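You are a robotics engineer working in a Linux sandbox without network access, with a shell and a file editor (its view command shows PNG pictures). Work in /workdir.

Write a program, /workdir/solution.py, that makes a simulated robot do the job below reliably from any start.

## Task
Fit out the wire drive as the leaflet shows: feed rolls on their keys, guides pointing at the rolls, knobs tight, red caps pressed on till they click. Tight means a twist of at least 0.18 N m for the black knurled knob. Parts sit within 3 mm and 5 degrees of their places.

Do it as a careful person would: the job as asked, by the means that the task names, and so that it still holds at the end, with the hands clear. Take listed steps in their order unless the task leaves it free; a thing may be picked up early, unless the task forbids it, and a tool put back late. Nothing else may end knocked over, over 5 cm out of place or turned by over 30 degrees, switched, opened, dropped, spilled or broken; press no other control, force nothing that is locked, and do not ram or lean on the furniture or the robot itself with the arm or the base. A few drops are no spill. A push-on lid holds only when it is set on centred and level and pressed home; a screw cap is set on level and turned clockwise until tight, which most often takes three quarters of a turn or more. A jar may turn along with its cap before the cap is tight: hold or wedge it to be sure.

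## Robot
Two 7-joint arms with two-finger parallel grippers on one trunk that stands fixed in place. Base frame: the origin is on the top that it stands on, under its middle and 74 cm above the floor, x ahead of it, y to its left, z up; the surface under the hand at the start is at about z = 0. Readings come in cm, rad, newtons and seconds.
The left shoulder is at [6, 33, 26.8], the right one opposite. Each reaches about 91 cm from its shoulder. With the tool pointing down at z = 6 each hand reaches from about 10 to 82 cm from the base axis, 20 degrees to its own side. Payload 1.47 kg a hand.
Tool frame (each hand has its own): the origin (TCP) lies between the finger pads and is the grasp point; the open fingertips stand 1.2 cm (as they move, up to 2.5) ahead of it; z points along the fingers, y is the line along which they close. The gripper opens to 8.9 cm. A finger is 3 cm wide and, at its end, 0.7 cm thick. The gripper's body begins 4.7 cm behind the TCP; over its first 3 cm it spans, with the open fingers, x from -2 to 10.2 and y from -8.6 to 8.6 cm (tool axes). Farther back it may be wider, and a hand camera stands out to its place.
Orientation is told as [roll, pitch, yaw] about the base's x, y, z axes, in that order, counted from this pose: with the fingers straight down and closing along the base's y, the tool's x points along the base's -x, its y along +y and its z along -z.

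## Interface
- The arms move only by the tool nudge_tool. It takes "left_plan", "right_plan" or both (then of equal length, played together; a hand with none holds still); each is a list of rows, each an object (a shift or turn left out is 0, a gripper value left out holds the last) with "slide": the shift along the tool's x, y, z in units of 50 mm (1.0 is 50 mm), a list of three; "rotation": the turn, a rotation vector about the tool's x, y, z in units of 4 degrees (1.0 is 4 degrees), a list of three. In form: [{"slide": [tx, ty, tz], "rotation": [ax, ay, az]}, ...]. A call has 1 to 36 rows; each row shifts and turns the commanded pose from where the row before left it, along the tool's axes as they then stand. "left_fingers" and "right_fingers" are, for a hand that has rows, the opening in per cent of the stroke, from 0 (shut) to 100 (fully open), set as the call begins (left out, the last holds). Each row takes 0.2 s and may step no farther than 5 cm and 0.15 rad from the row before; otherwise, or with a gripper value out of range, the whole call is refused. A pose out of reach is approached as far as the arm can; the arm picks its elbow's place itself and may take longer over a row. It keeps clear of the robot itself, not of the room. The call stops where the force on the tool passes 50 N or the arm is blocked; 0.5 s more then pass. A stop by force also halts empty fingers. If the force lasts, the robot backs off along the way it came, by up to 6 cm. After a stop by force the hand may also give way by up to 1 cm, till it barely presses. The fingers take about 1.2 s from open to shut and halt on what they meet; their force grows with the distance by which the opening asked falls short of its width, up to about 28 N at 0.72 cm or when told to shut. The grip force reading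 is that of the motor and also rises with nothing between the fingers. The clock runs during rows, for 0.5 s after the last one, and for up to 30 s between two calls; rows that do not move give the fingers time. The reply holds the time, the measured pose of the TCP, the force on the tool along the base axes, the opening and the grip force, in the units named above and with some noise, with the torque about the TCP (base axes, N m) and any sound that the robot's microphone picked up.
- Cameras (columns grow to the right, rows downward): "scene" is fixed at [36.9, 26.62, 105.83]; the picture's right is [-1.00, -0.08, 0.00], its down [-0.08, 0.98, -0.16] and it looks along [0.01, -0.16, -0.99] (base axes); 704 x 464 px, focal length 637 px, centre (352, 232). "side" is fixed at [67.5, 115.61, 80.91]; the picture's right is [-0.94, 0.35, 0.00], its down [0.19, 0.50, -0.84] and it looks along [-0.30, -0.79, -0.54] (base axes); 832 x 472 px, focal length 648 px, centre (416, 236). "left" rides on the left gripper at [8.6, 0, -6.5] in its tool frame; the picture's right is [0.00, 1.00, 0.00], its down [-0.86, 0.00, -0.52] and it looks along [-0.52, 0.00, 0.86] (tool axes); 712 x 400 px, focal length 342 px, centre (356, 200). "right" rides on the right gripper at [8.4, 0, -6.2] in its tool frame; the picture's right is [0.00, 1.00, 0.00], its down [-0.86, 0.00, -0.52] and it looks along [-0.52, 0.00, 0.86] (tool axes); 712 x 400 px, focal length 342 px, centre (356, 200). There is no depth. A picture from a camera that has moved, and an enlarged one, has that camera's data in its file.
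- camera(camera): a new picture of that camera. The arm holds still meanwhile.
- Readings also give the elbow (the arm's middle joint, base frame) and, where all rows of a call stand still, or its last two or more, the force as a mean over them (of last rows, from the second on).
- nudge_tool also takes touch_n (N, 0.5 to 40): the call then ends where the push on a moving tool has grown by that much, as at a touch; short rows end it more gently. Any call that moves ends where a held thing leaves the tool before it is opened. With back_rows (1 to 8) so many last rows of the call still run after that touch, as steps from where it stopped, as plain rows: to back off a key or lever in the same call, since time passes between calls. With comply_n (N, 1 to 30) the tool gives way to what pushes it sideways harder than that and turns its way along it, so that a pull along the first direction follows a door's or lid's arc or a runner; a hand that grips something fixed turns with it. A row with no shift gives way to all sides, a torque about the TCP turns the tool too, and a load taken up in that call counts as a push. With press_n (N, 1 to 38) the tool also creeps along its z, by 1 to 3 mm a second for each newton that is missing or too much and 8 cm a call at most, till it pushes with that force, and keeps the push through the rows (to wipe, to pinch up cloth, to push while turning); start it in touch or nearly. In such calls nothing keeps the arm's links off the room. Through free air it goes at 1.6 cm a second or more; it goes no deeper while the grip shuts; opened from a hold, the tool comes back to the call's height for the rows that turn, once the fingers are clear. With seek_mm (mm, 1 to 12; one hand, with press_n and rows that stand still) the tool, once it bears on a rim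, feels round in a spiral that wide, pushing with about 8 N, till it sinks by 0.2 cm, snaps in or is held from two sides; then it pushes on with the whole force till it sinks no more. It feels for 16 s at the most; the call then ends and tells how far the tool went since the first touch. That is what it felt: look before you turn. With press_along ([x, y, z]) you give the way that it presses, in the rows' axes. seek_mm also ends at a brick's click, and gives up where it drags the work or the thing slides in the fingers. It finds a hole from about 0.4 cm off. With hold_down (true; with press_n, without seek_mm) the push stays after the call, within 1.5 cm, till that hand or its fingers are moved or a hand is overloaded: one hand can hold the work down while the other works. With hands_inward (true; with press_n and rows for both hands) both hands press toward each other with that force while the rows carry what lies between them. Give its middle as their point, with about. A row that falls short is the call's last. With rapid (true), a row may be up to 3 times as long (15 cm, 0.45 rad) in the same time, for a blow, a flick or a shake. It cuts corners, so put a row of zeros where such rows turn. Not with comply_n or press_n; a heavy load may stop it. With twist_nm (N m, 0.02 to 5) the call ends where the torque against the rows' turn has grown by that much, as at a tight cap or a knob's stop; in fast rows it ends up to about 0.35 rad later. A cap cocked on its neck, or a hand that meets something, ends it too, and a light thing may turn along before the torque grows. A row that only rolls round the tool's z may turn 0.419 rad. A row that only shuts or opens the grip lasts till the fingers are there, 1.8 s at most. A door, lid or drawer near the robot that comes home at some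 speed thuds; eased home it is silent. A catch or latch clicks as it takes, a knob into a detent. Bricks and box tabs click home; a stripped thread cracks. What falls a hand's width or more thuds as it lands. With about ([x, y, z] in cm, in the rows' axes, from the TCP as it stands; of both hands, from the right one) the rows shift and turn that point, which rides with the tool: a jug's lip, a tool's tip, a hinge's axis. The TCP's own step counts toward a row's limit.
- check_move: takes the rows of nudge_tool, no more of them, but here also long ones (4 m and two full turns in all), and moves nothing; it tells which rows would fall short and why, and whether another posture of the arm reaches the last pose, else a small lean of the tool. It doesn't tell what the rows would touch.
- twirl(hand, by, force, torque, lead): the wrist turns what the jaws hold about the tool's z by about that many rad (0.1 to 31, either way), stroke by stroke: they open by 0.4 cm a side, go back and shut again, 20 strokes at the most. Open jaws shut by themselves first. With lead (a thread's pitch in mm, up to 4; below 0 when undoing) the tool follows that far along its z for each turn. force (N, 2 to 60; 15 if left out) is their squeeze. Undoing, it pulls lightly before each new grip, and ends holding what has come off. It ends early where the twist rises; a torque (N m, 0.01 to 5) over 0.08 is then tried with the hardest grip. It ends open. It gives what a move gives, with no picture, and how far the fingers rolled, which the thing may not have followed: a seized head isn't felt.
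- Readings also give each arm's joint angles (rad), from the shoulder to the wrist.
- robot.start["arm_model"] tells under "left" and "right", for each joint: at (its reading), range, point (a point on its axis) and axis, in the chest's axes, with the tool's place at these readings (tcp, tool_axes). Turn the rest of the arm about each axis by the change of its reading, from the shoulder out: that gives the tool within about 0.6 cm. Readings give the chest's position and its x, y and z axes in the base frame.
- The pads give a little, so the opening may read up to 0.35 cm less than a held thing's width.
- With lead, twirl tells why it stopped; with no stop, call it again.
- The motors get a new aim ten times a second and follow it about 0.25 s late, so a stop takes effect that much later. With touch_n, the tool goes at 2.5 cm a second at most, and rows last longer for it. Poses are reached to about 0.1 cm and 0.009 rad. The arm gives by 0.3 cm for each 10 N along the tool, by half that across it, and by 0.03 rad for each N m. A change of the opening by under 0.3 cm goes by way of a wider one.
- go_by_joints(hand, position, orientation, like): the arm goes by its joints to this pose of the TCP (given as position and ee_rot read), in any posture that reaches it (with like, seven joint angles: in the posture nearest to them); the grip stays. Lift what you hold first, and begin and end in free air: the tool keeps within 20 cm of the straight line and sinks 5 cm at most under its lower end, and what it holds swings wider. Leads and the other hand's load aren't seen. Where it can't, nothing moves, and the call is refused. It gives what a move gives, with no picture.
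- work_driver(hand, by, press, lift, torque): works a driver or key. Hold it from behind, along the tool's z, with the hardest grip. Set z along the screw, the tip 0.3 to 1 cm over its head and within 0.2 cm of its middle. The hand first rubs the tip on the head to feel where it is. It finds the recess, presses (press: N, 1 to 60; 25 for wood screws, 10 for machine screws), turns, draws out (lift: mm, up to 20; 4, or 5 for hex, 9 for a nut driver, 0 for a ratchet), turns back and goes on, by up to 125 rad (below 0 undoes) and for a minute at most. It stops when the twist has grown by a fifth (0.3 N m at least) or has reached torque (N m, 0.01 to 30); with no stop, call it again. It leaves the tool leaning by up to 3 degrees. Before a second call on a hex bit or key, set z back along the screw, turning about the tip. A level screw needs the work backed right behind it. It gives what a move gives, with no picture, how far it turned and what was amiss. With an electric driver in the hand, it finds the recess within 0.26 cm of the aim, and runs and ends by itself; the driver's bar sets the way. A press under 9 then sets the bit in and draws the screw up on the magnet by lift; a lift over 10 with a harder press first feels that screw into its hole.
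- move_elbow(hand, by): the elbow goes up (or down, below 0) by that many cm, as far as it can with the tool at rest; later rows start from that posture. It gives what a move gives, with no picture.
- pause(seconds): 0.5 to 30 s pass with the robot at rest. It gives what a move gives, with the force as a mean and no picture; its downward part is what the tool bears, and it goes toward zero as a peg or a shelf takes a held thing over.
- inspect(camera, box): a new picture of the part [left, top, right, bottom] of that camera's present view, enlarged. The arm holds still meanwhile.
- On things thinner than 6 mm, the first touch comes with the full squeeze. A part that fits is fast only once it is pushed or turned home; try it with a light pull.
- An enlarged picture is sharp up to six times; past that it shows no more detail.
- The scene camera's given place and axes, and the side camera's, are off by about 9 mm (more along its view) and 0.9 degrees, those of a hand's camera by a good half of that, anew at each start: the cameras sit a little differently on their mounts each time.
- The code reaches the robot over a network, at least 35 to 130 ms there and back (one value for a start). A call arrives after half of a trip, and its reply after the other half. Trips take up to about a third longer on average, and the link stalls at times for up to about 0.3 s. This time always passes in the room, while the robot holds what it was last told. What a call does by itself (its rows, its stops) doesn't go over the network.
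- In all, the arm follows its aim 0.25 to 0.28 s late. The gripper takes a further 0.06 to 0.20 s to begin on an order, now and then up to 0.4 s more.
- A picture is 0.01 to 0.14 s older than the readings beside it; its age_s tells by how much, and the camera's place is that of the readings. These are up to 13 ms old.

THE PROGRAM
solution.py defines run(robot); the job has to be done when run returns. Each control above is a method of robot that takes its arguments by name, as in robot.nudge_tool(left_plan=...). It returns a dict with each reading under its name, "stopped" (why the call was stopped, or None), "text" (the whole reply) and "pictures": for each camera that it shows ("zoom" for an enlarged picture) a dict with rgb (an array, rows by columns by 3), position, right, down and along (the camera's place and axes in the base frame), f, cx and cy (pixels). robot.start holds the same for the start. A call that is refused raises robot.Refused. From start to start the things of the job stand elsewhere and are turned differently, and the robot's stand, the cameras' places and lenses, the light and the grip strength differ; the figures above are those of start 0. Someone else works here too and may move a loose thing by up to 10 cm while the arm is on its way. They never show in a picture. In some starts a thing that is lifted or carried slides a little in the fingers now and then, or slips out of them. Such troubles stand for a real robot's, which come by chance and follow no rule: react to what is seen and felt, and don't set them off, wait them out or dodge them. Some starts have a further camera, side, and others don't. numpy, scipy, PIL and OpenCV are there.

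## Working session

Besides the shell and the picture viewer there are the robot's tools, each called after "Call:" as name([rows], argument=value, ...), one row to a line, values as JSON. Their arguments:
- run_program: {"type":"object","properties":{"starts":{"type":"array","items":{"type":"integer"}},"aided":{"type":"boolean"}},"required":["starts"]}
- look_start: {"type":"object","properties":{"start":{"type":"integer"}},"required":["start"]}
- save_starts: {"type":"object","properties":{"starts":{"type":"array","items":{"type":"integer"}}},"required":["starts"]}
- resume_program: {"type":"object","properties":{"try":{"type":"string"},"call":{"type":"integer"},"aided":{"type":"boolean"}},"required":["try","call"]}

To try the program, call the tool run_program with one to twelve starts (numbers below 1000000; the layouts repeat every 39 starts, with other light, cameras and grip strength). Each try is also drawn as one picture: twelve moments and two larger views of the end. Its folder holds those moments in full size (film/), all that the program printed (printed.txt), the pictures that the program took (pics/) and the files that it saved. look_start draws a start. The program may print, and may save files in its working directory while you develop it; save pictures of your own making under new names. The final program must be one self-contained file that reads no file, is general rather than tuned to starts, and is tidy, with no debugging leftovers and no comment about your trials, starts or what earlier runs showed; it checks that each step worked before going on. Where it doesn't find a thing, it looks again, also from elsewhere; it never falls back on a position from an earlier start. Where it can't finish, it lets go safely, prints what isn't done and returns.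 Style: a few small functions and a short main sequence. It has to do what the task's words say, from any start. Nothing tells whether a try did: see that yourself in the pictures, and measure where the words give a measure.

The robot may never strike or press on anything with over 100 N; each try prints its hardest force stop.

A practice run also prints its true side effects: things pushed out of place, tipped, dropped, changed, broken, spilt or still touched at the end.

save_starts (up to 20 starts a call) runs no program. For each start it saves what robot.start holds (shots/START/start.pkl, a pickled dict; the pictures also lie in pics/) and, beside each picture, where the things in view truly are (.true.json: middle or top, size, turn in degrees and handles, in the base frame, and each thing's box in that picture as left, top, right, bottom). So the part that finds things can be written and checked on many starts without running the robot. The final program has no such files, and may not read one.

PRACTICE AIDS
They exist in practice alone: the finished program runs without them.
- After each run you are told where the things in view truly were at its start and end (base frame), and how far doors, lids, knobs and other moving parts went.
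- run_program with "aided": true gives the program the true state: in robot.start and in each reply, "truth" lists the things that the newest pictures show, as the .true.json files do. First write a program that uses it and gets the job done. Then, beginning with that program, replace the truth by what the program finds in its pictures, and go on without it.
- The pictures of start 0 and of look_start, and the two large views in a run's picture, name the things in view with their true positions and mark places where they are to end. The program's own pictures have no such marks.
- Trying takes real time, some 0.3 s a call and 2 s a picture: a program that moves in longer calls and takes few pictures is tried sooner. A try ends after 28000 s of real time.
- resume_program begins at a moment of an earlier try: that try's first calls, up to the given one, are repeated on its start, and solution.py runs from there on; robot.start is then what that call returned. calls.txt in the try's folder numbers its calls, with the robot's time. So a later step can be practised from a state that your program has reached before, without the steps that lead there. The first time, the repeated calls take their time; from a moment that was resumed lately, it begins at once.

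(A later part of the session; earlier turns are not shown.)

Call:
run_program(starts=[1124,1162,1145,1148,1133,1087,1089,1090,1092,1093,1095,1096])

```text
start 1124: the program ran to its end; ended at 967 s after 437 calls; force stops 0; side effects: none; picture: runs/050_start1124/film.png
truly, at the start (base frame, cm): silver feed roll middle [21.3, 37.5, 0.6], turned 130.0 degrees; black pressure roll middle [52.1, 32.6, 0.6], turned -120.0 degrees; silver feed roll middle [44.0, 48.6, 0.6], turned -51.0 degrees; black pressure roll middle [46.7, 39.9, 0.6], turned -157.0 degrees; yellow bridge middle [54.6, 48.0, 0.5], turned -39.0 degrees; green inlet guide middle [28.2, -2.8, 1.8], turned -132.0 degrees; white double guide middle [14.8, -0.1, 1.8], turned -47.0 degrees; brass outlet guide middle [21.6, 1.1, 2.0], turned -45.0 degrees; black knurled knob middle [30.7, 33.0, 1.3], turned -96.0 degrees; red axle cap middle [21.5, 15.6, 0.8], turned -71.0 degrees; black knurled knob middle [3.5, 18.4, 1.3], turned 78.0 degrees; red axle cap middle [17.1, 17.7, 0.8], turned 23.0 degrees; leaflet middle [57.9, 5.0, 13.3], turned -142.0 degrees
truly, at the end (base frame, cm): silver feed roll middle [29.1, 22.6, 8.7], turned -164.0 degrees; black pressure roll middle [31.8, 19.9, 8.7], turned -105.0 degrees; silver feed roll middle [33.9, 27.4, 8.7], turned 134.0 degrees; black pressure roll middle [36.6, 24.8, 8.7], turned -142.0 degrees; yellow bridge middle [34.3, 22.3, 9.8], turned 45.0 degrees; green inlet guide middle [38.1, 28.9, 8.6], turned -135.0 degrees; white double guide middle [32.9, 23.7, 8.6], turned 45.0 degrees; brass outlet guide middle [28.1, 18.9, 8.6], turned 45.0 degrees; black knurled knob middle [33.9, 27.4, 10.6], turned -151.0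 degrees; red axle cap middle [31.8, 20.0, 11.2], turned -141.0 degrees; black knurled knob middle [29.1, 22.6, 10.6], turned -163.0 degrees; red axle cap middle [36.7, 24.8, 11.2], turned -106.0 degrees
The drive is fitted out.

start 1162: the program ran to its end; ended at 1208 s after 549 calls; force stops 0; side effects: none; picture: runs/050_start1162/film.png
truly, at the start (base frame, cm): silver feed roll middle [12.5, -9.9, 0.6], turned -127.0 degrees; black pressure roll middle [25.9, 1.1, 0.6], turned 101.0 degrees; silver feed roll middle [-5.9, 6.0, 0.6], turned 99.0 degrees; black pressure roll middle [16.2, 6.8, 0.6], turned 36.0 degrees; yellow bridge middle [8.4, 11.8, 0.5], turned 0.0 degrees; green inlet guide middle [42.4, -15.6, 2.0], turned 45.0 degrees; white double guide middle [44.9, -18.7, 2.0], turned 45.0 degrees; brass outlet guide middle [49.6, -18.9, 1.8], turned -161.0 degrees; black knurled knob middle [23.2, -38.0, 1.3], turned 63.0 degrees; red axle cap middle [30.0, -29.7, 0.8], turned 120.0 degrees; black knurled knob middle [29.4, -22.6, 1.3], turned 88.0 degrees; red axle cap middle [37.2, -28.7, 0.8], turned -11.0 degrees; leaflet middle [47.1, 10.9, 13.3], turned -60.0 degrees
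truly, at the end (base frame, cm): silver feed roll middle [22.1, -8.5, 8.7], turned -135.0 degrees; black pressure roll middle [29.6, -10.6, 8.7], turned 70.0 degrees; silver feed roll middle [26.8, -13.3, 8.7], turned -75.0 degrees; black pressure roll middle [24.8, -5.8, 8.7], turned 81.0 degrees; yellow bridge middle [27.2, -8.2, 9.8], turned 135.0 degrees; green inlet guide middle [20.6, -4.4, 8.6], turned -45.0 degrees; white double guide middle [25.8, -9.6, 8.6], turned -45.0 degrees; brass outlet guide middle [30.6, -14.4, 8.6], turned 135.0 degrees; black knurled knob middle [26.9, -13.3, 10.6], turned -94.0 degrees; red axle cap middle [29.6, -10.6, 11.1], turned 134.0 degrees; black knurled knob middle [22.1, -8.5, 10.6], turned 13.0 degrees; red axle cap middle [24.7, -5.8, 11.1], turned 78.0 degrees
Trying again: the right arm did not arrive (stopped (right hand): the held thing left the tool; the commanded pose is now the measured one).
The drive is fitted out.

start 1145: the program ran to its end; ended at 944 s after 411 calls; force stops 0; side effects: none; picture: runs/050_start1145/film.png
truly, at the start (base frame, cm): silver feed roll middle [20.0, -16.8, 0.6], turned -99.0 degrees; black pressure roll middle [15.7, 0.3, 0.6], turned -161.0 degrees; silver feed roll middle [9.7, -11.0, 0.6], turned 123.0 degrees; black pressure roll middle [4.6, 15.0, 0.6], turned 77.0 degrees; yellow bridge middle [28.9, 9.3, 0.5], turned 103.0 degrees; green inlet guide middle [40.5, -3.9, 1.8], turned -43.0 degrees; white double guide middle [45.4, -10.3, 1.8], turned 134.0 degrees; brass outlet guide middle [52.9, -26.9, 1.8], turned 3.0 degrees; black knurled knob middle [21.6, -32.2, 1.3], turned -137.0 degrees; red axle cap middle [26.5, -23.8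, 0.8], turned -170.0 degrees; black knurled knob middle [28.8, -36.5, 1.3], turned 122.0 degrees; red axle cap middle [46.0, -25.7, 0.8], turned -123.0 degrees; leaflet middle [53.2, 7.1, 13.3], turned -48.0 degrees
truly, at the end (base frame, cm): silver feed roll middle [26.9, -13.3, 8.7], turned -75.0 degrees; black pressure roll middle [24.8, -5.8, 8.7], turned -57.0 degrees; silver feed roll middle [22.1, -8.5, 8.7], turned -136.0 degrees; black pressure roll middle [29.5, -10.6, 8.7], turned -89.0 degrees; yellow bridge middle [27.1, -8.2, 9.8], turned -45.0 degrees; green inlet guide middle [20.6, -4.3, 8.6], turned -45.0 degrees; white double guide middle [25.8, -9.5, 8.6], turned 135.0 degrees; brass outlet guide middle [30.6, -14.3, 8.6], turned 135.0 degrees; black knurled knob middle [22.1, -8.5, 10.6], turned 27.0 degrees; red axle cap middle [29.6, -10.6, 11.1], turned -79.0 degrees; black knurled knob middle [26.9, -13.3, 10.6], turned 57.0 degrees; red axle cap middle [24.7, -5.8, 11.2], turned -3.0 degrees
The drive is fitted out.

start 1148: the program ran to its end; ended at 1035 s after 459 calls; force stops 0; side effects: none; picture: runs/050_start1148/film.png
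truly, at the start (base frame, cm): silver feed roll middle [10.7, -23.1, 0.6], turned 9.0 degrees; black pressure roll middle [26.4, -4.9, 0.6], turned 8.0 degrees; silver feed roll middle [1.2, -16.3, 0.6], turned -67.0 degrees; black pressure roll middle [18.4, -14.5, 0.6], turned -80.0 degrees; yellow bridge middle [25.7, -33.4, 0.5], turned -112.0 degrees; green inlet guide middle [50.4, -26.0, 1.8], turned -66.0 degrees; white double guide middle [52.0, -32.9, 2.0], turned 45.0 degrees; brass outlet guide middle [63.8, -34.2, 1.8], turned 50.0 degrees; black knurled knob middle [40.4, -39.5, 1.3], turned -34.0 degrees; red axle cap middle [32.3, -36.3, 0.8], turned 143.0 degrees; black knurled knob middle [42.4, -51.4, 1.3], turned 92.0 degrees; red axle cap middle [50.5, -40.5, 0.8], turned -106.0 degrees; leaflet middle [43.7, 2.6, 13.3], turned -37.0 degrees
truly, at the end (base frame, cm): silver feed roll middle [33.9, -27.4, 8.7], turned -75.0 degrees; black pressure roll middle [36.6, -24.7, 8.7], turned 8.0 degrees; silver feed roll middle [29.1, -22.6, 8.7], turned -136.0 degrees; black pressure roll middle [31.8, -19.9, 8.7], turned -125.0 degrees; yellow bridge middle [34.2, -22.3, 9.8], turned -46.0 degrees; green inlet guide middle [27.7, -18.5, 8.6], turned -45.0 degrees; white double guide middle [32.9, -23.7, 8.6], turned 135.0 degrees; brass outlet guide middle [37.7, -28.5, 8.6], turned 135.0 degrees; black knurled knob middle [33.9, -27.4, 10.6], turned -66.0 degrees; red axle cap middle [31.8, -19.9, 11.1], turned -83.0 degrees; black knurled knob middle [29.1, -22.6, 10.6], turned 100.0 degrees; red axle cap middle [36.6, -24.8, 11.1], turned -76.0 degrees
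The drive is fitted out.

start 1133: the program ran to its end; ended at 1239 s after 576 calls; force stops 0; side effects: none; picture: runs/050_start1133/film.png
truly, at the start (base frame, cm): silver feed roll middle [18.8, -38.7, 0.6], turned -60.0 degrees; black pressure roll middle [24.6, -11.7, 0.6], turned -27.0 degrees; silver feed roll middle [18.0, -20.6, 0.6], turned -161.0 degrees; black pressure roll middle [10.4, -11.8, 0.6], turned -111.0 degrees; yellow bridge middle [16.6, -2.2, 0.5], turned 114.0 degrees; green inlet guide middle [44.3, -33.1, 0.7], turned 122.0 degrees; white double guide middle [60.7, -20.5, 1.8], turned -11.0 degrees; brass outlet guide middle [62.3, -28.1, 1.8], turned -109.0 degrees; black knurled knob middle [38.0, -43.8, 1.3], turned -45.0 degrees; red axle cap middle [34.0, -40.4, 0.8], turned -64.0 degrees; black knurled knob middle [49.8, -49.7, 1.3], turned 69.0 degrees; red axle cap middle [43.7, -37.0, 0.8], turned -132.0 degrees; leaflet middle [46.2, 3.3, 13.3], turned -54.0 degrees
truly, at the end (base frame, cm): silver feed roll middle [34.0, -27.4, 8.7], turned -75.0 degrees; black pressure roll middle [36.6, -24.7, 8.7], turned 48.0 degrees; silver feed roll middle [29.1, -22.6, 8.7], turned -137.0 degrees; black pressure roll middle [31.8, -19.9, 8.7], turned -156.0 degrees; yellow bridge middle [34.2, -22.4, 9.8], turned -45.0 degrees; green inlet guide middle [27.7, -18.5, 8.6], turned -45.0 degrees; white double guide middle [32.9, -23.7, 8.6], turned -45.0 degrees; brass outlet guide middle [37.7, -28.5, 8.6], turned 135.0 degrees; black knurled knob middle [29.1, -22.6, 10.6], turned -37.0 degrees; red axle cap middle [31.8, -19.9, 11.1], turned -109.0 degrees; black knurled knob middle [33.9,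 -27.4, 10.6], turned 48.0 degrees; red axle cap middle [36.6, -24.8, 11.1], turned -71.0 degrees
Trying again: the fingers did not get the green guide.
Trying again: the fingers did not get the green guide.
Trying again: the fingers did not get the green guide.
The drive is fitted out.

start 1087: the program ran to its end; ended at 1068 s after 442 calls; force stops 0; side effects: none; picture: runs/050_start1087/film.png
truly, at the start (base frame, cm): silver feed roll middle [11.8, -9.9, 0.6], turned 152.0 degrees; black pressure roll middle [36.1, -3.7, 0.6], turned -5.0 degrees; silver feed roll middle [27.2, 11.4, 0.6], turned 108.0 degrees; black pressure roll middle [41.0, 2.2, 0.6], turned 117.0 degrees; yellow bridge middle [41.4, -9.1, 0.5], turned -96.0 degrees; green inlet guide middle [40.7, -32.8, 1.8], turned -138.0 degrees; white double guide middle [38.5, -40.0, 2.0], turned 0.0 degrees; brass outlet guide middle [39.5, -44.0, 2.0], turned 0.0 degrees; black knurled knob middle [19.1, -15.0, 1.3], turned -67.0 degrees; red axle cap middle [26.7, -41.1, 0.8], turned -75.0 degrees; black knurled knob middle [18.6, -30.7, 1.3], turned -106.0 degrees; red axle cap middle [22.9, -43.1, 0.8], turned 16.0 degrees; leaflet middle [56.1, -24.5, 13.3], turned -87.0 degrees
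truly, at the end (base frame, cm): silver feed roll middle [29.6, -23.4, 8.7], turned -120.0 degrees; black pressure roll middle [33.4, -16.6, 8.7], turned -139.0 degrees; silver feed roll middle [29.6, -16.6, 8.7], turned -179.0 degrees; black pressure roll middle [33.4, -23.4, 8.7], turned 104.0 degrees; yellow bridge middle [33.4, -20.0, 9.8], turned -90.0 degrees; green inlet guide middle [31.5, -12.6, 8.6], turned -90.0 degrees; white double guide middle [31.5, -20.0, 8.6], turned -90.0 degrees; brass outlet guide middle [31.5, -26.8, 8.6], turned 90.0 degrees; black knurled knob middle [29.6, -16.6, 10.6], turned -18.0 degrees; red axle cap middle [33.4, -16.6, 11.1], turned -15.0 degrees; black knurled knob middle [29.6, -23.4, 10.6], turned 165.0 degrees; red axle cap middle [33.4, -23.4, 11.1], turned -152.0 degrees
The drive is fitted out.

start 1089: the program ran to its end; ended at 938 s after 418 calls; force stops 0; side effects: none; picture: runs/050_start1089/film.png
truly, at the start (base frame, cm): silver feed roll middle [9.6, -15.2, 0.6], turned 118.0 degrees; black pressure roll middle [34.9, -5.8, 0.6], turned -110.0 degrees; silver feed roll middle [18.6, -6.4, 0.6], turned 44.0 degrees; black pressure roll middle [36.6, 3.1, 0.6], turned 82.0 degrees; yellow bridge middle [26.2, -7.2, 0.5], turned -87.0 degrees; green inlet guide middle [41.5, -35.0, 1.8], turned -175.0 degrees; white double guide middle [43.6, -43.4, 1.8], turned -30.0 degrees; brass outlet guide middle [39.5, -49.0, 2.0], turned 0.0 degrees; black knurled knob middle [19.3, -27.7, 1.3], turned -166.0 degrees; red axle cap middle [44.1, -29.6, 0.8], turned -117.0 degrees; black knurled knob middle [23.0, -47.9, 1.3], turned -156.0 degrees; red axle cap middle [34.2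, -49.6, 0.8], turned -117.0 degrees; leaflet middle [60.8, -16.1, 13.3], turned -90.0 degrees
truly, at the end (base frame, cm): silver feed roll middle [29.6, -28.4, 8.7], turned -119.0 degrees; black pressure roll middle [33.4, -28.4, 8.7], turned 179.0 degrees; silver feed roll middle [29.6, -21.6, 8.7], turned -180.0 degrees; black pressure roll middle [33.4, -21.6, 8.7], turned -23.0 degrees; yellow bridge middle [33.4, -25.0, 9.8], turned 90.0 degrees; green inlet guide middle [31.5, -17.6, 8.6], turned -90.0 degrees; white double guide middle [31.5, -25.0, 8.6], turned 90.0 degrees; brass outlet guide middle [31.5, -31.8, 8.6], turned 90.0 degrees; black knurled knob middle [29.6, -28.4, 10.6], turned -66.0 degrees; red axle cap middle [33.4, -21.6, 11.1], turned -57.0 degrees; black knurled knob middle [29.6, -21.6, 10.6], turned 31.0 degrees; red axle cap middle [33.4, -28.4, 11.2], turned 18.0 degrees
The drive is fitted out.

start 1090: the program ran to its end; ended at 1024 s after 462 calls; force stops 0; side effects: none; picture: runs/050_start1090/film.png
truly, at the start (base frame, cm): silver feed roll middle [37.7, -0.9, 0.6], turned -135.0 degrees; black pressure roll middle [46.4, 2.5, 0.6], turned -174.0 degrees; silver feed roll middle [16.8, 3.9, 0.6], turned -158.0 degrees; black pressure roll middle [43.5, 9.7, 0.6], turned -128.0 degrees; yellow bridge middle [28.1, 12.2, 0.5], turned 172.0 degrees; green inlet guide middle [39.0, -31.3, 1.8], turned -94.0 degrees; white double guide middle [47.1, -39.4, 1.8], turned -172.0 degrees; brass outlet guide middle [35.0, -50.7, 1.8], turned -26.0 degrees; black knurled knob middle [18.3, -38.1, 1.3], turned -65.0 degrees; red axle cap middle [23.9, -34.8, 0.8], turned -167.0 degrees; black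 knurled knob middle [32.3, -42.5, 1.3], turned 96.0 degrees; red axle cap middle [40.0, -51.8, 0.8], turned 109.0 degrees; leaflet middle [63.4, -19.1, 13.3], turned -90.0 degrees
truly, at the end (base frame, cm): silver feed roll middle [29.6, -23.4, 8.7], turned -121.0 degrees; black pressure roll middle [33.4, -16.6, 8.7], turned -143.0 degrees; silver feed roll middle [29.6, -16.6, 8.7], turned 178.0 degrees; black pressure roll middle [33.4, -23.4, 8.7], turned -98.0 degrees; yellow bridge middle [33.4, -20.0, 9.8], turned 90.0 degrees; green inlet guide middle [31.5, -12.6, 8.6], turned -90.0 degrees; white double guide middle [31.5, -20.0, 8.6], turned -90.0 degrees; brass outlet guide middle [31.5, -26.8, 8.6], turned 90.0 degrees; black knurled knob middle [29.6, -23.4, 10.6], turned -61.0 degrees; red axle cap middle [33.4, -23.4, 11.1], turned 59.0 degrees; black knurled knob middle [29.6, -16.6, 10.6], turned 133.0 degrees; red axle cap middle [33.4, -16.6, 11.1], turned -124.0 degrees
Trying again: the right arm did not arrive (stopped (right hand): the held thing left the tool; the commanded pose is now the measured one).
The drive is fitted out.

start 1092: the program ran to its end; ended at 921 s after 442 calls; force stops 0; side effects: none; picture: runs/050_start1092/film.png
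truly, at the start (base frame, cm): silver feed roll middle [33.3, 35.2, 0.6], turned 143.0 degrees; black pressure roll middle [46.7, 25.5, 0.6], turned -168.0 degrees; silver feed roll middle [42.2, 35.3, 0.6], turned 86.0 degrees; black pressure roll middle [58.0, 29.3, 0.6], turned -54.0 degrees; yellow bridge middle [26.6, 26.4, 0.5], turned -156.0 degrees; green inlet guide middle [30.9, -0.9, 1.8], turned 163.0 degrees; white double guide middle [33.8, -8.0, 1.8], turned -144.0 degrees; brass outlet guide middle [10.3, 2.4, 1.8], turned 40.0 degrees; black knurled knob middle [13.3, 15.2, 1.3], turned -151.0 degrees; red axle cap middle [13.2, -0.7, 0.8], turned -137.0 degrees; black knurled knob middle [21.3, 9.6, 1.3], turned -8.0 degrees; red axle cap middle [16.7, -17.8, 0.8], turned -129.0 degrees; leaflet middle [60.4, 3.7, 13.3], turned -135.0 degrees
truly, at the end (base frame, cm): silver feed roll middle [33.9, 20.4, 8.7], turned 135.0 degrees; black pressure roll middle [31.8, 12.9, 8.7], turned -45.0 degrees; silver feed roll middle [29.2, 15.6, 8.7], turned -165.0 degrees; black pressure roll middle [36.6, 17.7, 8.7], turned -119.0 degrees; yellow bridge middle [34.2, 15.3, 9.8], turned 45.0 degrees; green inlet guide middle [38.1, 21.9, 8.6], turned -135.0 degrees; white double guide middle [32.9, 16.6, 8.6], turned -135.0 degrees; brass outlet guide middle [28.1, 11.8, 8.6], turned 45.0 degrees; black knurled knob middle [29.1, 15.6, 10.6], turned 171.0 degrees; red axle cap middle [36.6, 17.7, 11.1], turned -77.0 degrees; black knurled knob middle [33.9, 20.4, 10.6], turned 149.0 degrees; red axle cap middle [31.8, 12.9, 11.1], turned 172.0 degrees
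Trying again: the fingers did not get the knob.
The drive is fitted out.

start 1093: the program ran to its end; ended at 972 s after 439 calls; force stops 0; side effects: none; picture: runs/050_start1093/film.png
truly, at the start (base frame, cm): silver feed roll middle [20.2, -24.2, 0.6], turned -77.0 degrees; black pressure roll middle [24.1, 1.2, 0.6], turned -53.0 degrees; silver feed roll middle [15.9, 3.8, 0.6], turned -148.0 degrees; black pressure roll middle [8.7, 8.4, 0.6], turned -104.0 degrees; yellow bridge middle [47.4, -11.6, 0.5], turned 3.0 degrees; green inlet guide middle [49.4, -22.7, 2.0], turned 45.0 degrees; white double guide middle [52.0, -25.8, 2.0], turned 45.0 degrees; brass outlet guide middle [55.5, -27.9, 2.0], turned 45.0 degrees; black knurled knob middle [24.3, -20.1, 1.3], turned 147.0 degrees; red axle cap middle [31.3, -29.1, 0.8], turned -14.0 degrees; black knurled knob middle [40.9, -37.8, 1.3], turned -62.0 degrees; red axle cap middle [34.0, -38.9, 0.8], turned 94.0 degrees; leaflet middle [58.9, 4.2, 13.3], turned -41.0 degrees
truly, at the end (base frame, cm): silver feed roll middle [34.0, -20.4, 8.7], turned -74.0 degrees; black pressure roll middle [36.6, -17.7, 8.7], turned -105.0 degrees; silver feed roll middle [29.1, -15.6, 8.7], turned -135.0 degrees; black pressure roll middle [31.8, -12.9, 8.7], turned -149.0 degrees; yellow bridge middle [34.2, -15.3, 9.8], turned 135.0 degrees; green inlet guide middle [27.6, -11.4, 8.6], turned -45.0 degrees; white double guide middle [32.8, -16.6, 8.6], turned 135.0 degrees; brass outlet guide middle [37.7, -21.4, 8.6], turned 135.0 degrees; black knurled knob middle [33.9, -20.4, 10.6], turned 173.0 degrees; red axle cap middle [36.6, -17.7, 11.2], turned 136.0 degrees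; black knurled knob middle [29.1, -15.6, 10.6], turned -53.0 degrees; red axle cap middle [31.8, -12.9, 11.1], turned 167.0 degrees
Trying again: the right arm did not arrive (stopped (right hand): the held thing left the tool; the commanded pose is now the measured one).
The drive is fitted out.

start 1095: the program ran to its end; ended at 887 s after 407 calls; force stops 0; side effects: none; picture: runs/050_start1095/film.png
truly, at the start (base frame, cm): silver feed roll middle [14.1, 0.1, 0.6], turned 49.0 degrees; black pressure roll middle [30.1, -1.1, 0.6], turned 65.0 degrees; silver feed roll middle [18.5, -10.8, 0.6], turned 20.0 degrees; black pressure roll middle [16.4, 6.6, 0.6], turned -64.0 degrees; yellow bridge middle [7.6, -7.4, 0.5], turned 104.0 degrees; green inlet guide middle [49.4, -22.7, 2.0], turned 45.0 degrees; white double guide middle [63.7, -23.9, 1.8], turned -75.0 degrees; brass outlet guide middle [55.5, -27.9, 2.0], turned 45.0 degrees; black knurled knob middle [44.0, -35.4, 1.3], turned 51.0 degrees; red axle cap middle [46.5, -19.1, 0.8], turned 21.0 degrees; black knurled knob middle [54.0, -42.5, 1.3], turned -151.0 degrees; red axle cap middle [51.9, -32.2, 0.8], turned 86.0 degrees; leaflet middle [52.7, 3.7, 13.3], turned -53.0 degrees
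truly, at the end (base frame, cm): silver feed roll middle [29.1, -15.6, 8.7], turned -136.0 degrees; black pressure roll middle [36.6, -17.7, 8.7], turned 43.0 degrees; silver feed roll middle [33.9, -20.4, 8.7], turned -73.0 degrees; black pressure roll middle [31.8, -12.9, 8.7], turned -91.0 degrees; yellow bridge middle [34.2, -15.3, 9.8], turned 135.0 degrees; green inlet guide middle [27.6, -11.4, 8.6], turned -45.0 degrees; white double guide middle [32.9, -16.6, 8.6], turned -45.0 degrees; brass outlet guide middle [37.7, -21.4, 8.6], turned 135.0 degrees; black knurled knob middle [29.1, -15.6, 10.6], turned 47.0 degrees; red axle cap middle [31.8, -12.9, 11.1], turned -99.0 degrees; black knurled knob middle [33.9, -20.4, 10.6], turned 174.0 degrees; red axle cap middle [36.6, -17.7, 11.2], turned 101.0 degrees
Trying again: the fingers did not get the pressure roll.
The drive is fitted out.

start 1096: the program ran to its end; ended at 998 s after 446 calls; force stops 0; side effects: none; picture: runs/050_start1096/film.png
truly, at the start (base frame, cm): silver feed roll middle [36.3, 41.2, 0.6], turned -180.0 degrees; black pressure roll middle [43.5, 36.9, 0.6], turned 6.0 degrees; silver feed roll middle [31.9, 53.3, 0.6], turned -158.0 degrees; black pressure roll middle [50.7, 39.2, 0.6], turned -160.0 degrees; yellow bridge middle [19.1, 37.6, 0.5], turned -88.0 degrees; green inlet guide middle [30.1, 8.1, 1.8], turned -110.0 degrees; white double guide middle [34.9, -0.5, 1.8], turned -150.0 degrees; brass outlet guide middle [27.8, -6.1, 1.8], turned 167.0 degrees; black knurled knob middle [10.4, 20.5, 1.3], turned 18.0 degrees; red axle cap middle [19.0, 13.5, 0.8], turned 163.0 degrees; black knurled knob middle [13.8, -6.1, 1.3],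 turned 6.0 degrees; red axle cap middle [9.5, 13.8, 0.8], turned 122.0 degrees; leaflet middle [62.1, 10.3, 13.3], turned -140.0 degrees
truly, at the end (base frame, cm): silver feed roll middle [29.1, 22.6, 8.7], turned -164.0 degrees; black pressure roll middle [31.8, 20.0, 8.7], turned -54.0 degrees; silver feed roll middle [33.9, 27.5, 8.7], turned 133.0 degrees; black pressure roll middle [36.6, 24.8, 8.7], turned -175.0 degrees; yellow bridge middle [34.2, 22.4, 9.8], turned -135.0 degrees; green inlet guide middle [38.1, 28.9, 8.6], turned -135.0 degrees; white double guide middle [32.9, 23.7, 8.6], turned -135.0 degrees; brass outlet guide middle [28.1, 18.9, 8.6], turned 45.0 degrees; black knurled knob middle [29.1, 22.6, 10.6], turned -122.0 degrees; red axle cap middle [36.6, 24.8, 11.1], turned -152.0 degrees; black knurled knob middle [33.9, 27.4, 10.6], turned 12.0 degrees; red axle cap middle [31.8, 20.0, 11.1], turned 137.0 degrees
The drive is fitted out.
```

```bash
cd /workdir; cmp solution.py tmp/final_v12.py && echo "is final v12"; grep -nE "note\(|truth|pickle|open\(|sleep|trace|start [0-9]|TODO" solution.py; grep -n "print(" solution.py | cut -c1-100; python3 -m pyflakes solution.py
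```

```text
is final v12
1789:            print(f"Trying again: {failure}.")
1815:            print(f"Looking again: {failure}.")
1829:            print(f"The hand is not clear: {failure}.")
1837:        print("The drive is fitted out.")
1839:        print(f"Stopped: {failure}. Not fitted: {', '.join(kind.name for kind, _ in JOB[len(ben
python3.13: No module named pyflakes
```

Call:
run_program(starts=[1097,1098,1099,1100,1102,1103,1104,1107])

```text
start 1097: the program ran to its end; ended at 1074 s after 446 calls; force stops 0; side effects: none; picture: runs/051_start1097/film.png
truly, at the start (base frame, cm): silver feed roll middle [5.9, -14.8, 0.6], turned 86.0 degrees; black pressure roll middle [17.1, -14.2, 0.6], turned 66.0 degrees; silver feed roll middle [-10.9, -5.9, 0.6], turned 64.0 degrees; black pressure roll middle [8.1, 6.8, 0.6], turned 130.0 degrees; yellow bridge middle [19.1, 15.4, 0.5], turned -99.0 degrees; green inlet guide middle [40.2, -14.5, 1.8], turned -91.0 degrees; white double guide middle [44.9, -18.7, 2.0], turned 45.0 degrees; brass outlet guide middle [48.4, -20.9, 2.0], turned 45.0 degrees; black knurled knob middle [23.7, -24.9, 1.3], turned -117.0 degrees; red axle cap middle [29.4, -26.4, 0.8], turned -8.0 degrees; black knurled knob middle [42.3, -33.5, 1.3], turned 43.0 degrees; red axle cap middle [37.2, -20.3, 0.8], turned 48.0 degrees; leaflet middle [54.3, 1.6, 13.3], turned -55.0 degrees
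truly, at the end (base frame, cm): silver feed roll middle [22.0, -8.5, 8.7], turned -136.0 degrees; black pressure roll middle [29.6, -10.6, 8.7], turned 61.0 degrees; silver feed roll middle [26.8, -13.3, 8.7], turned -74.0 degrees; black pressure roll middle [24.7, -5.8, 8.7], turned 134.0 degrees; yellow bridge middle [27.1, -8.2, 9.8], turned 135.0 degrees; green inlet guide middle [20.5, -4.3, 8.6], turned -45.0 degrees; white double guide middle [25.8, -9.6, 8.6], turned 135.0 degrees; brass outlet guide middle [30.6, -14.4, 8.6], turned 135.0 degrees; black knurled knob middle [22.1, -8.5, 10.6], turned -54.0 degrees; red axle cap middle [29.6, -10.6, 11.1], turned -23.0 degrees; black knurled knob middle [26.9, -13.3, 10.6], turned 57.0 degrees; red axle cap middle [24.7, -5.8, 11.1], turned -84.0 degrees
Trying again: the right arm did not arrive (stopped (right hand): the held thing left the tool; the commanded pose is now the measured one).
The drive is fitted out.

start 1098: the program ran to its end; ended at 913 s after 399 calls; force stops 0; side effects: none; picture: runs/051_start1098/film.png
truly, at the start (base frame, cm): silver feed roll middle [43.3, 29.5, 0.6], turned 3.0 degrees; black pressure roll middle [46.7, 16.1, 0.6], turned -6.0 degrees; silver feed roll middle [50.1, 35.2, 0.6], turned -176.0 degrees; black pressure roll middle [53.2, 25.5, 0.6], turned 39.0 degrees; yellow bridge middle [37.1, 36.3, 0.5], turned -36.0 degrees; green inlet guide middle [24.0, 7.0, 1.8], turned -160.0 degrees; white double guide middle [23.7, -2.5, 2.0], turned -45.0 degrees; brass outlet guide middle [21.6, -6.0, 2.0], turned -45.0 degrees; black knurled knob middle [21.6, 31.5, 1.3], turned -98.0 degrees; red axle cap middle [19.8, 15.5,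 0.8], turned 102.0 degrees; black knurled knob middle [21.5, 20.2, 1.3], turned 146.0 degrees; red axle cap middle [33.0, 1.2, 0.8], turned 74.0 degrees; leaflet middle [58.9, 5.7, 13.3], turned -140.0 degrees
truly, at the end (base frame, cm): silver feed roll middle [34.0, 20.4, 8.7], turned 135.0 degrees; black pressure roll middle [36.6, 17.7, 8.7], turned -65.0 degrees; silver feed roll middle [29.2, 15.6, 8.7], turned -163.0 degrees; black pressure roll middle [31.8, 12.9, 8.7], turned 24.0 degrees; yellow bridge middle [34.2, 15.3, 9.8], turned -135.0 degrees; green inlet guide middle [38.1, 21.9, 8.6], turned -134.0 degrees; white double guide middle [32.9, 16.6, 8.6], turned 45.0 degrees; brass outlet guide middle [28.1, 11.8, 8.6], turned 45.0 degrees; black knurled knob middle [33.9, 20.4, 10.6], turned -29.0 degrees; red axle cap middle [31.8, 12.9, 11.2], turned 72.0 degrees; black knurled knob middle [29.1, 15.6, 10.6], turned 78.0 degrees; red axle cap middle [36.6, 17.7, 11.1], turned -106.0 degrees
Trying again: the feed roll is not where it was seen.
The drive is fitted out.

start 1099: the program ran to its end; ended at 1052 s after 507 calls; force stops 0; side effects: none; picture: runs/051_start1099/film.png
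truly, at the start (base frame, cm): silver feed roll middle [35.2, -4.7, 0.6], turned -74.0 degrees; black pressure roll middle [49.8, -9.1, 0.6], turned 95.0 degrees; silver feed roll middle [38.1, 11.5, 0.6], turned -13.0 degrees; black pressure roll middle [18.5, 14.6, 0.6], turned 89.0 degrees; yellow bridge middle [17.6, 0.3, 0.5], turned 153.0 degrees; green inlet guide middle [44.2, -29.1, 1.8], turned -26.0 degrees; white double guide middle [42.6, -39.7, 1.8], turned -35.0 degrees; brass outlet guide middle [39.5, -44.0, 2.0], turned 0.0 degrees; black knurled knob middle [19.4, -27.9, 1.3], turned -23.0 degrees; red axle cap middle [43.2, -35.1, 0.8], turned 107.0 degrees; black knurled knob middle [13.0, -43.3, 1.3], turned -88.0 degrees; red axle cap middle [28.9, -36.0, 0.8], turned -59.0 degrees; leaflet middle [64.5, -19.0, 13.3], turned -94.0 degrees
truly, at the end (base frame, cm): silver feed roll middle [29.6, -16.6, 8.7], turned -180.0 degrees; black pressure roll middle [33.4, -16.6, 8.7], turned 139.0 degrees; silver feed roll middle [29.6, -23.4, 8.7], turned -120.0 degrees; black pressure roll middle [33.4, -23.4, 8.7], turned 75.0 degrees; yellow bridge middle [33.4, -20.0, 9.8], turned 90.0 degrees; green inlet guide middle [31.5, -12.6, 8.6], turned -90.0 degrees; white double guide middle [31.5, -20.0, 8.6], turned -90.0 degrees; brass outlet guide middle [31.5, -26.8, 8.6], turned 90.0 degrees; black knurled knob middle [29.6, -16.6, 10.6], turned -103.0 degrees; red axle cap middle [33.4, -16.6, 11.1], turned 79.0 degrees; black knurled knob middle [29.6, -23.4, 10.6], turned 59.0 degrees; red axle cap middle [33.4, -23.4, 11.1], turned -29.0 degrees
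Trying again: the right arm did not arrive (stopped (right hand): the held thing left the tool; the commanded pose is now the measured one).
Trying again: the right arm did not arrive (stopped (right hand): the held thing left the tool; the commanded pose is now the measured one).
Trying again: the fingers did not get the feed roll.
Trying again: the right arm did not arrive (stopped (right hand): the held thing left the tool; the commanded pose is now the measured one).
The drive is fitted out.

start 1100: the program ran to its end; ended at 964 s after 445 calls; force stops 0; side effects: none; picture: runs/051_start1100/film.png
truly, at the start (base frame, cm): silver feed roll middle [22.2, -3.5, 0.6], turned -156.0 degrees; black pressure roll middle [23.4, -11.7, 0.6], turned 12.0 degrees; silver feed roll middle [14.4, 0.0, 0.6], turned 72.0 degrees; black pressure roll middle [36.3, -3.0, 0.6], turned 143.0 degrees; yellow bridge middle [43.1, -2.3, 0.5], turned 87.0 degrees; green inlet guide middle [38.9, -36.0, 2.0], turned 0.0 degrees; white double guide middle [38.5, -40.0, 2.0], turned 0.0 degrees; brass outlet guide middle [39.5, -44.0, 2.0], turned 0.0 degrees; black knurled knob middle [23.3, -23.0, 1.3], turned -65.0 degrees; red axle cap middle [26.3, -37.9, 0.8], turned -115.0 degrees; black knurled knob middle [11.3, -40.0, 1.3], turned 73.0 degrees; red axle cap middle [31.9, -41.9, 0.8], turned 141.0 degrees; leaflet middle [60.1, -21.8, 13.3], turned -93.0 degrees
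truly, at the end (base frame, cm): silver feed roll middle [29.6, -23.4, 8.7], turned -120.0 degrees; black pressure roll middle [33.4, -16.6, 8.7], turned 27.0 degrees; silver feed roll middle [29.6, -16.6, 8.7], turned 180.0 degrees; black pressure roll middle [33.4, -23.4, 8.7], turned -152.0 degrees; yellow bridge middle [33.4, -20.0, 9.8], turned 90.0 degrees; green inlet guide middle [31.5, -12.6, 8.6], turned -90.0 degrees; white double guide middle [31.5, -20.0, 8.6], turned 90.0 degrees; brass outlet guide middle [31.5, -26.8, 8.6], turned 90.0 degrees; black knurled knob middle [29.6, -16.6, 10.6], turned -167.0 degrees; red axle cap middle [33.4, -23.4, 11.1], turned -101.0 degrees; black knurled knob middle [29.6, -23.4, 10.6], turned -19.0 degrees; red axle cap middle [33.4, -16.6, 11.1], turned -85.0 degrees
Trying again: the green guide did not go in.
The drive is fitted out.

start 1102: the program ran to its end; ended at 885 s after 393 calls; force stops 0; side effects: none; picture: runs/051_start1102/film.png
truly, at the start (base frame, cm): silver feed roll middle [18.7, -19.5, 0.6], turned 122.0 degrees; black pressure roll middle [33.9, -11.6, 0.6], turned -73.0 degrees; silver feed roll middle [9.1, -17.5, 0.6], turned -107.0 degrees; black pressure roll middle [10.0, -8.7, 0.6], turned 32.0 degrees; yellow bridge middle [25.3, 0.4, 0.5], turned 119.0 degrees; green inlet guide middle [49.4, -29.8, 2.0], turned 45.0 degrees; white double guide middle [66.4, -29.5, 1.8], turned 16.0 degrees; brass outlet guide middle [54.4, -25.5, 1.8], turned 51.0 degrees; black knurled knob middle [34.5, -50.4, 1.3], turned -173.0 degrees; red axle cap middle [32.0, -42.7, 0.8], turned 67.0 degrees; black knurled knob middle [37.2, -56.4, 1.3], turned -22.0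 degrees; red axle cap middle [43.4, -42.7, 0.8], turned 171.0 degrees; leaflet middle [48.5, 5.2, 13.3], turned -38.0 degrees
truly, at the end (base frame, cm): silver feed roll middle [29.2, -22.6, 8.7], turned -136.0 degrees; black pressure roll middle [31.8, -20.0, 8.7], turned -117.0 degrees; silver feed roll middle [33.9, -27.4, 8.7], turned -75.0 degrees; black pressure roll middle [36.6, -24.8, 8.7], turned -28.0 degrees; yellow bridge middle [34.2, -22.3, 9.8], turned 135.0 degrees; green inlet guide middle [27.6, -18.5, 8.6], turned -45.0 degrees; white double guide middle [32.8, -23.7, 8.6], turned -45.0 degrees; brass outlet guide middle [37.7, -28.5, 8.6], turned 135.0 degrees; black knurled knob middle [33.9, -27.4, 10.6], turned -174.0 degrees; red axle cap middle [31.8, -19.9, 11.1], turned 7.0 degrees; black knurled knob middle [29.1, -22.6, 10.6], turned -14.0 degrees; red axle cap middle [36.6, -24.8, 11.2], turned -159.0 degrees
The drive is fitted out.

start 1103: the program ran to its end; ended at 963 s after 458 calls; force stops 0; side effects: none; picture: runs/051_start1103/film.png
truly, at the start (base frame, cm): silver feed roll middle [38.1, 31.7, 0.6], turned -108.0 degrees; black pressure roll middle [47.6, 22.6, 0.6], turned 103.0 degrees; silver feed roll middle [52.0, 42.0, 0.6], turned 160.0 degrees; black pressure roll middle [47.1, 35.6, 0.6], turned -99.0 degrees; yellow bridge middle [61.8, 33.4, 0.5], turned -56.0 degrees; green inlet guide middle [26.8, 0.1, 2.0], turned -45.0 degrees; white double guide middle [35.3, -2.7, 1.8], turned 30.0 degrees; brass outlet guide middle [20.2, -7.7, 1.8], turned -24.0 degrees; black knurled knob middle [17.4, 27.5, 1.3], turned -101.0 degrees; red axle cap middle [23.5, 7.2, 0.8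], turned -33.0 degrees; black knurled knob middle [11.4, -2.0, 1.3], turned -132.0 degrees; red axle cap middle [16.0, -14.9, 0.8], turned -118.0 degrees; leaflet middle [54.6, -1.7, 13.3], turned -136.0 degrees
truly, at the end (base frame, cm): silver feed roll middle [29.2, 15.6, 8.7], turned -164.0 degrees; black pressure roll middle [31.8, 12.9, 8.7], turned 180.0 degrees; silver feed roll middle [34.0, 20.4, 8.7], turned 134.0 degrees; black pressure roll middle [36.6, 17.7, 8.7], turned -7.0 degrees; yellow bridge middle [34.2, 15.3, 9.8], turned -135.0 degrees; green inlet guide middle [38.1, 21.9, 8.6], turned -135.0 degrees; white double guide middle [32.9, 16.6, 8.6], turned 45.0 degrees; brass outlet guide middle [28.1, 11.8, 8.6], turned 45.0 degrees; black knurled knob middle [29.1, 15.6, 10.6], turned 64.0 degrees; red axle cap middle [31.8, 12.9, 11.1], turned 87.0 degrees; black knurled knob middle [33.9, 20.4, 10.6], turned 115.0 degrees; red axle cap middle [36.6, 17.7, 11.2], turned 33.0 degrees
Trying again: the left arm did not arrive (stopped (left hand): the held thing left the tool; the commanded pose is now the measured one).
Trying again: the left hand did not arrive (stopped in row 1 (left hand): the held thing left the tool; the commanded pose is now the measured one).
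The drive is fitted out.

start 1104: the program ran to its end; ended at 1088 s after 508 calls; force stops 0; side effects: none; picture: runs/051_start1104/film.png
truly, at the start (base frame, cm): silver feed roll middle [25.2, -11.5, 0.6], turned 70.0 degrees; black pressure roll middle [44.5, -6.3, 0.6], turned -51.0 degrees; silver feed roll middle [20.8, 0.4, 0.6], turned -107.0 degrees; black pressure roll middle [27.5, -1.9, 0.6], turned 92.0 degrees; yellow bridge middle [10.5, -19.4, 0.5], turned 39.0 degrees; green inlet guide middle [35.4, -39.8, 1.8], turned 3.0 degrees; white double guide middle [38.5, -45.0, 2.0], turned 0.0 degrees; brass outlet guide middle [40.4, -50.8, 1.8], turned 44.0 degrees; black knurled knob middle [22.5, -23.2, 1.3], turned 121.0 degrees; red axle cap middle [24.2, -41.3, 0.8], turned -67.0 degrees; black knurled knob middle [18.9, -41.9, 1.3], turned -83.0 degrees; red axle cap middle [33.3, -51.7, 0.8], turned -76.0 degrees; leaflet middle [61.0, -38.1, 13.3], turned -104.0 degrees
truly, at the end (base frame, cm): silver feed roll middle [29.6, -28.4, 8.7], turned -120.0 degrees; black pressure roll middle [33.4, -21.6, 8.7], turned -21.0 degrees; silver feed roll middle [29.6, -21.6, 8.7], turned -180.0 degrees; black pressure roll middle [33.4, -28.4, 8.7], turned 77.0 degrees; yellow bridge middle [33.4, -25.0, 9.8], turned 90.0 degrees; green inlet guide middle [31.5, -17.6, 8.6], turned -90.0 degrees; white double guide middle [31.5, -25.0, 8.6], turned 90.0 degrees; brass outlet guide middle [31.5, -31.8, 8.6], turned 90.0 degrees; black knurled knob middle [29.6, -21.6, 10.6], turned -150.0 degrees; red axle cap middle [33.4, -28.4, 11.1], turned 89.0 degrees; black knurled knob middle [29.6, -28.4, 10.6],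 turned -112.0 degrees; red axle cap middle [33.4, -21.6, 11.1], turned 43.0 degrees
Trying again: the feed roll did not go in.
Trying again: the fingers did not get the knob.
Trying again: the right arm did not arrive (stopped (right hand): the held thing left the tool; the commanded pose is now the measured one).
The drive is fitted out.

start 1107: the program ran to its end; ended at 933 s after 419 calls; force stops 0; side effects: none; picture: runs/051_start1107/film.png
truly, at the start (base frame, cm): silver feed roll middle [23.6, -15.1, 0.6], turned 42.0 degrees; black pressure roll middle [32.4, -1.8, 0.6], turned -87.0 degrees; silver feed roll middle [26.6, 6.3, 0.6], turned -76.0 degrees; black pressure roll middle [41.7, 17.5, 0.6], turned -129.0 degrees; yellow bridge middle [35.0, -7.3, 0.5], turned 6.0 degrees; green inlet guide middle [42.0, -30.9, 1.8], turned 80.0 degrees; white double guide middle [38.5, -40.0, 2.0], turned 0.0 degrees; brass outlet guide middle [43.1, -44.2, 1.8], turned -46.0 degrees; black knurled knob middle [18.5, -27.4, 1.3], turned -83.0 degrees; red axle cap middle [45.5, -24.1, 0.8], turned -37.0 degrees; black knurled knob middle [32.7, -48.0, 1.3], turned -19.0 degrees; red axle cap middle [21.4, -41.6, 0.8], turned 165.0 degrees; leaflet middle [58.6, -17.3, 13.3], turned -90.0 degrees
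truly, at the end (base frame, cm): silver feed roll middle [29.6, -23.4, 8.7], turned -119.0 degrees; black pressure roll middle [33.4, -16.6, 8.7], turned -116.0 degrees; silver feed roll middle [29.6, -16.6, 8.7], turned 179.0 degrees; black pressure roll middle [33.4, -23.4, 8.7], turned -173.0 degrees; yellow bridge middle [33.4, -20.0, 9.8], turned 90.0 degrees; green inlet guide middle [31.5, -12.6, 8.6], turned -90.0 degrees; white double guide middle [31.5, -20.0, 8.6], turned -90.0 degrees; brass outlet guide middle [31.5, -26.8, 8.6], turned 90.0 degrees; black knurled knob middle [29.6, -23.4, 10.6], turned 62.0 degrees; red axle cap middle [33.4, -16.6, 11.1], turned 96.0 degrees; black knurled knob middle [29.6, -16.6, 10.6], turned -24.0 degrees; red axle cap middle [33.4, -23.4, 11.1], turned 0.0 degrees
The drive is fitted out.
```

```bash
cd /workdir && cmp solution.py tmp/final_v12.py && echo identical && python3 -m py_compile solution.py && echo compiles && wc -l solution.py && grep -nE "open\(|imwrite|\.save\(|pickle|truth|np\.load" solution.py | head
```

```text
identical
compiles
1840 solution.py
```

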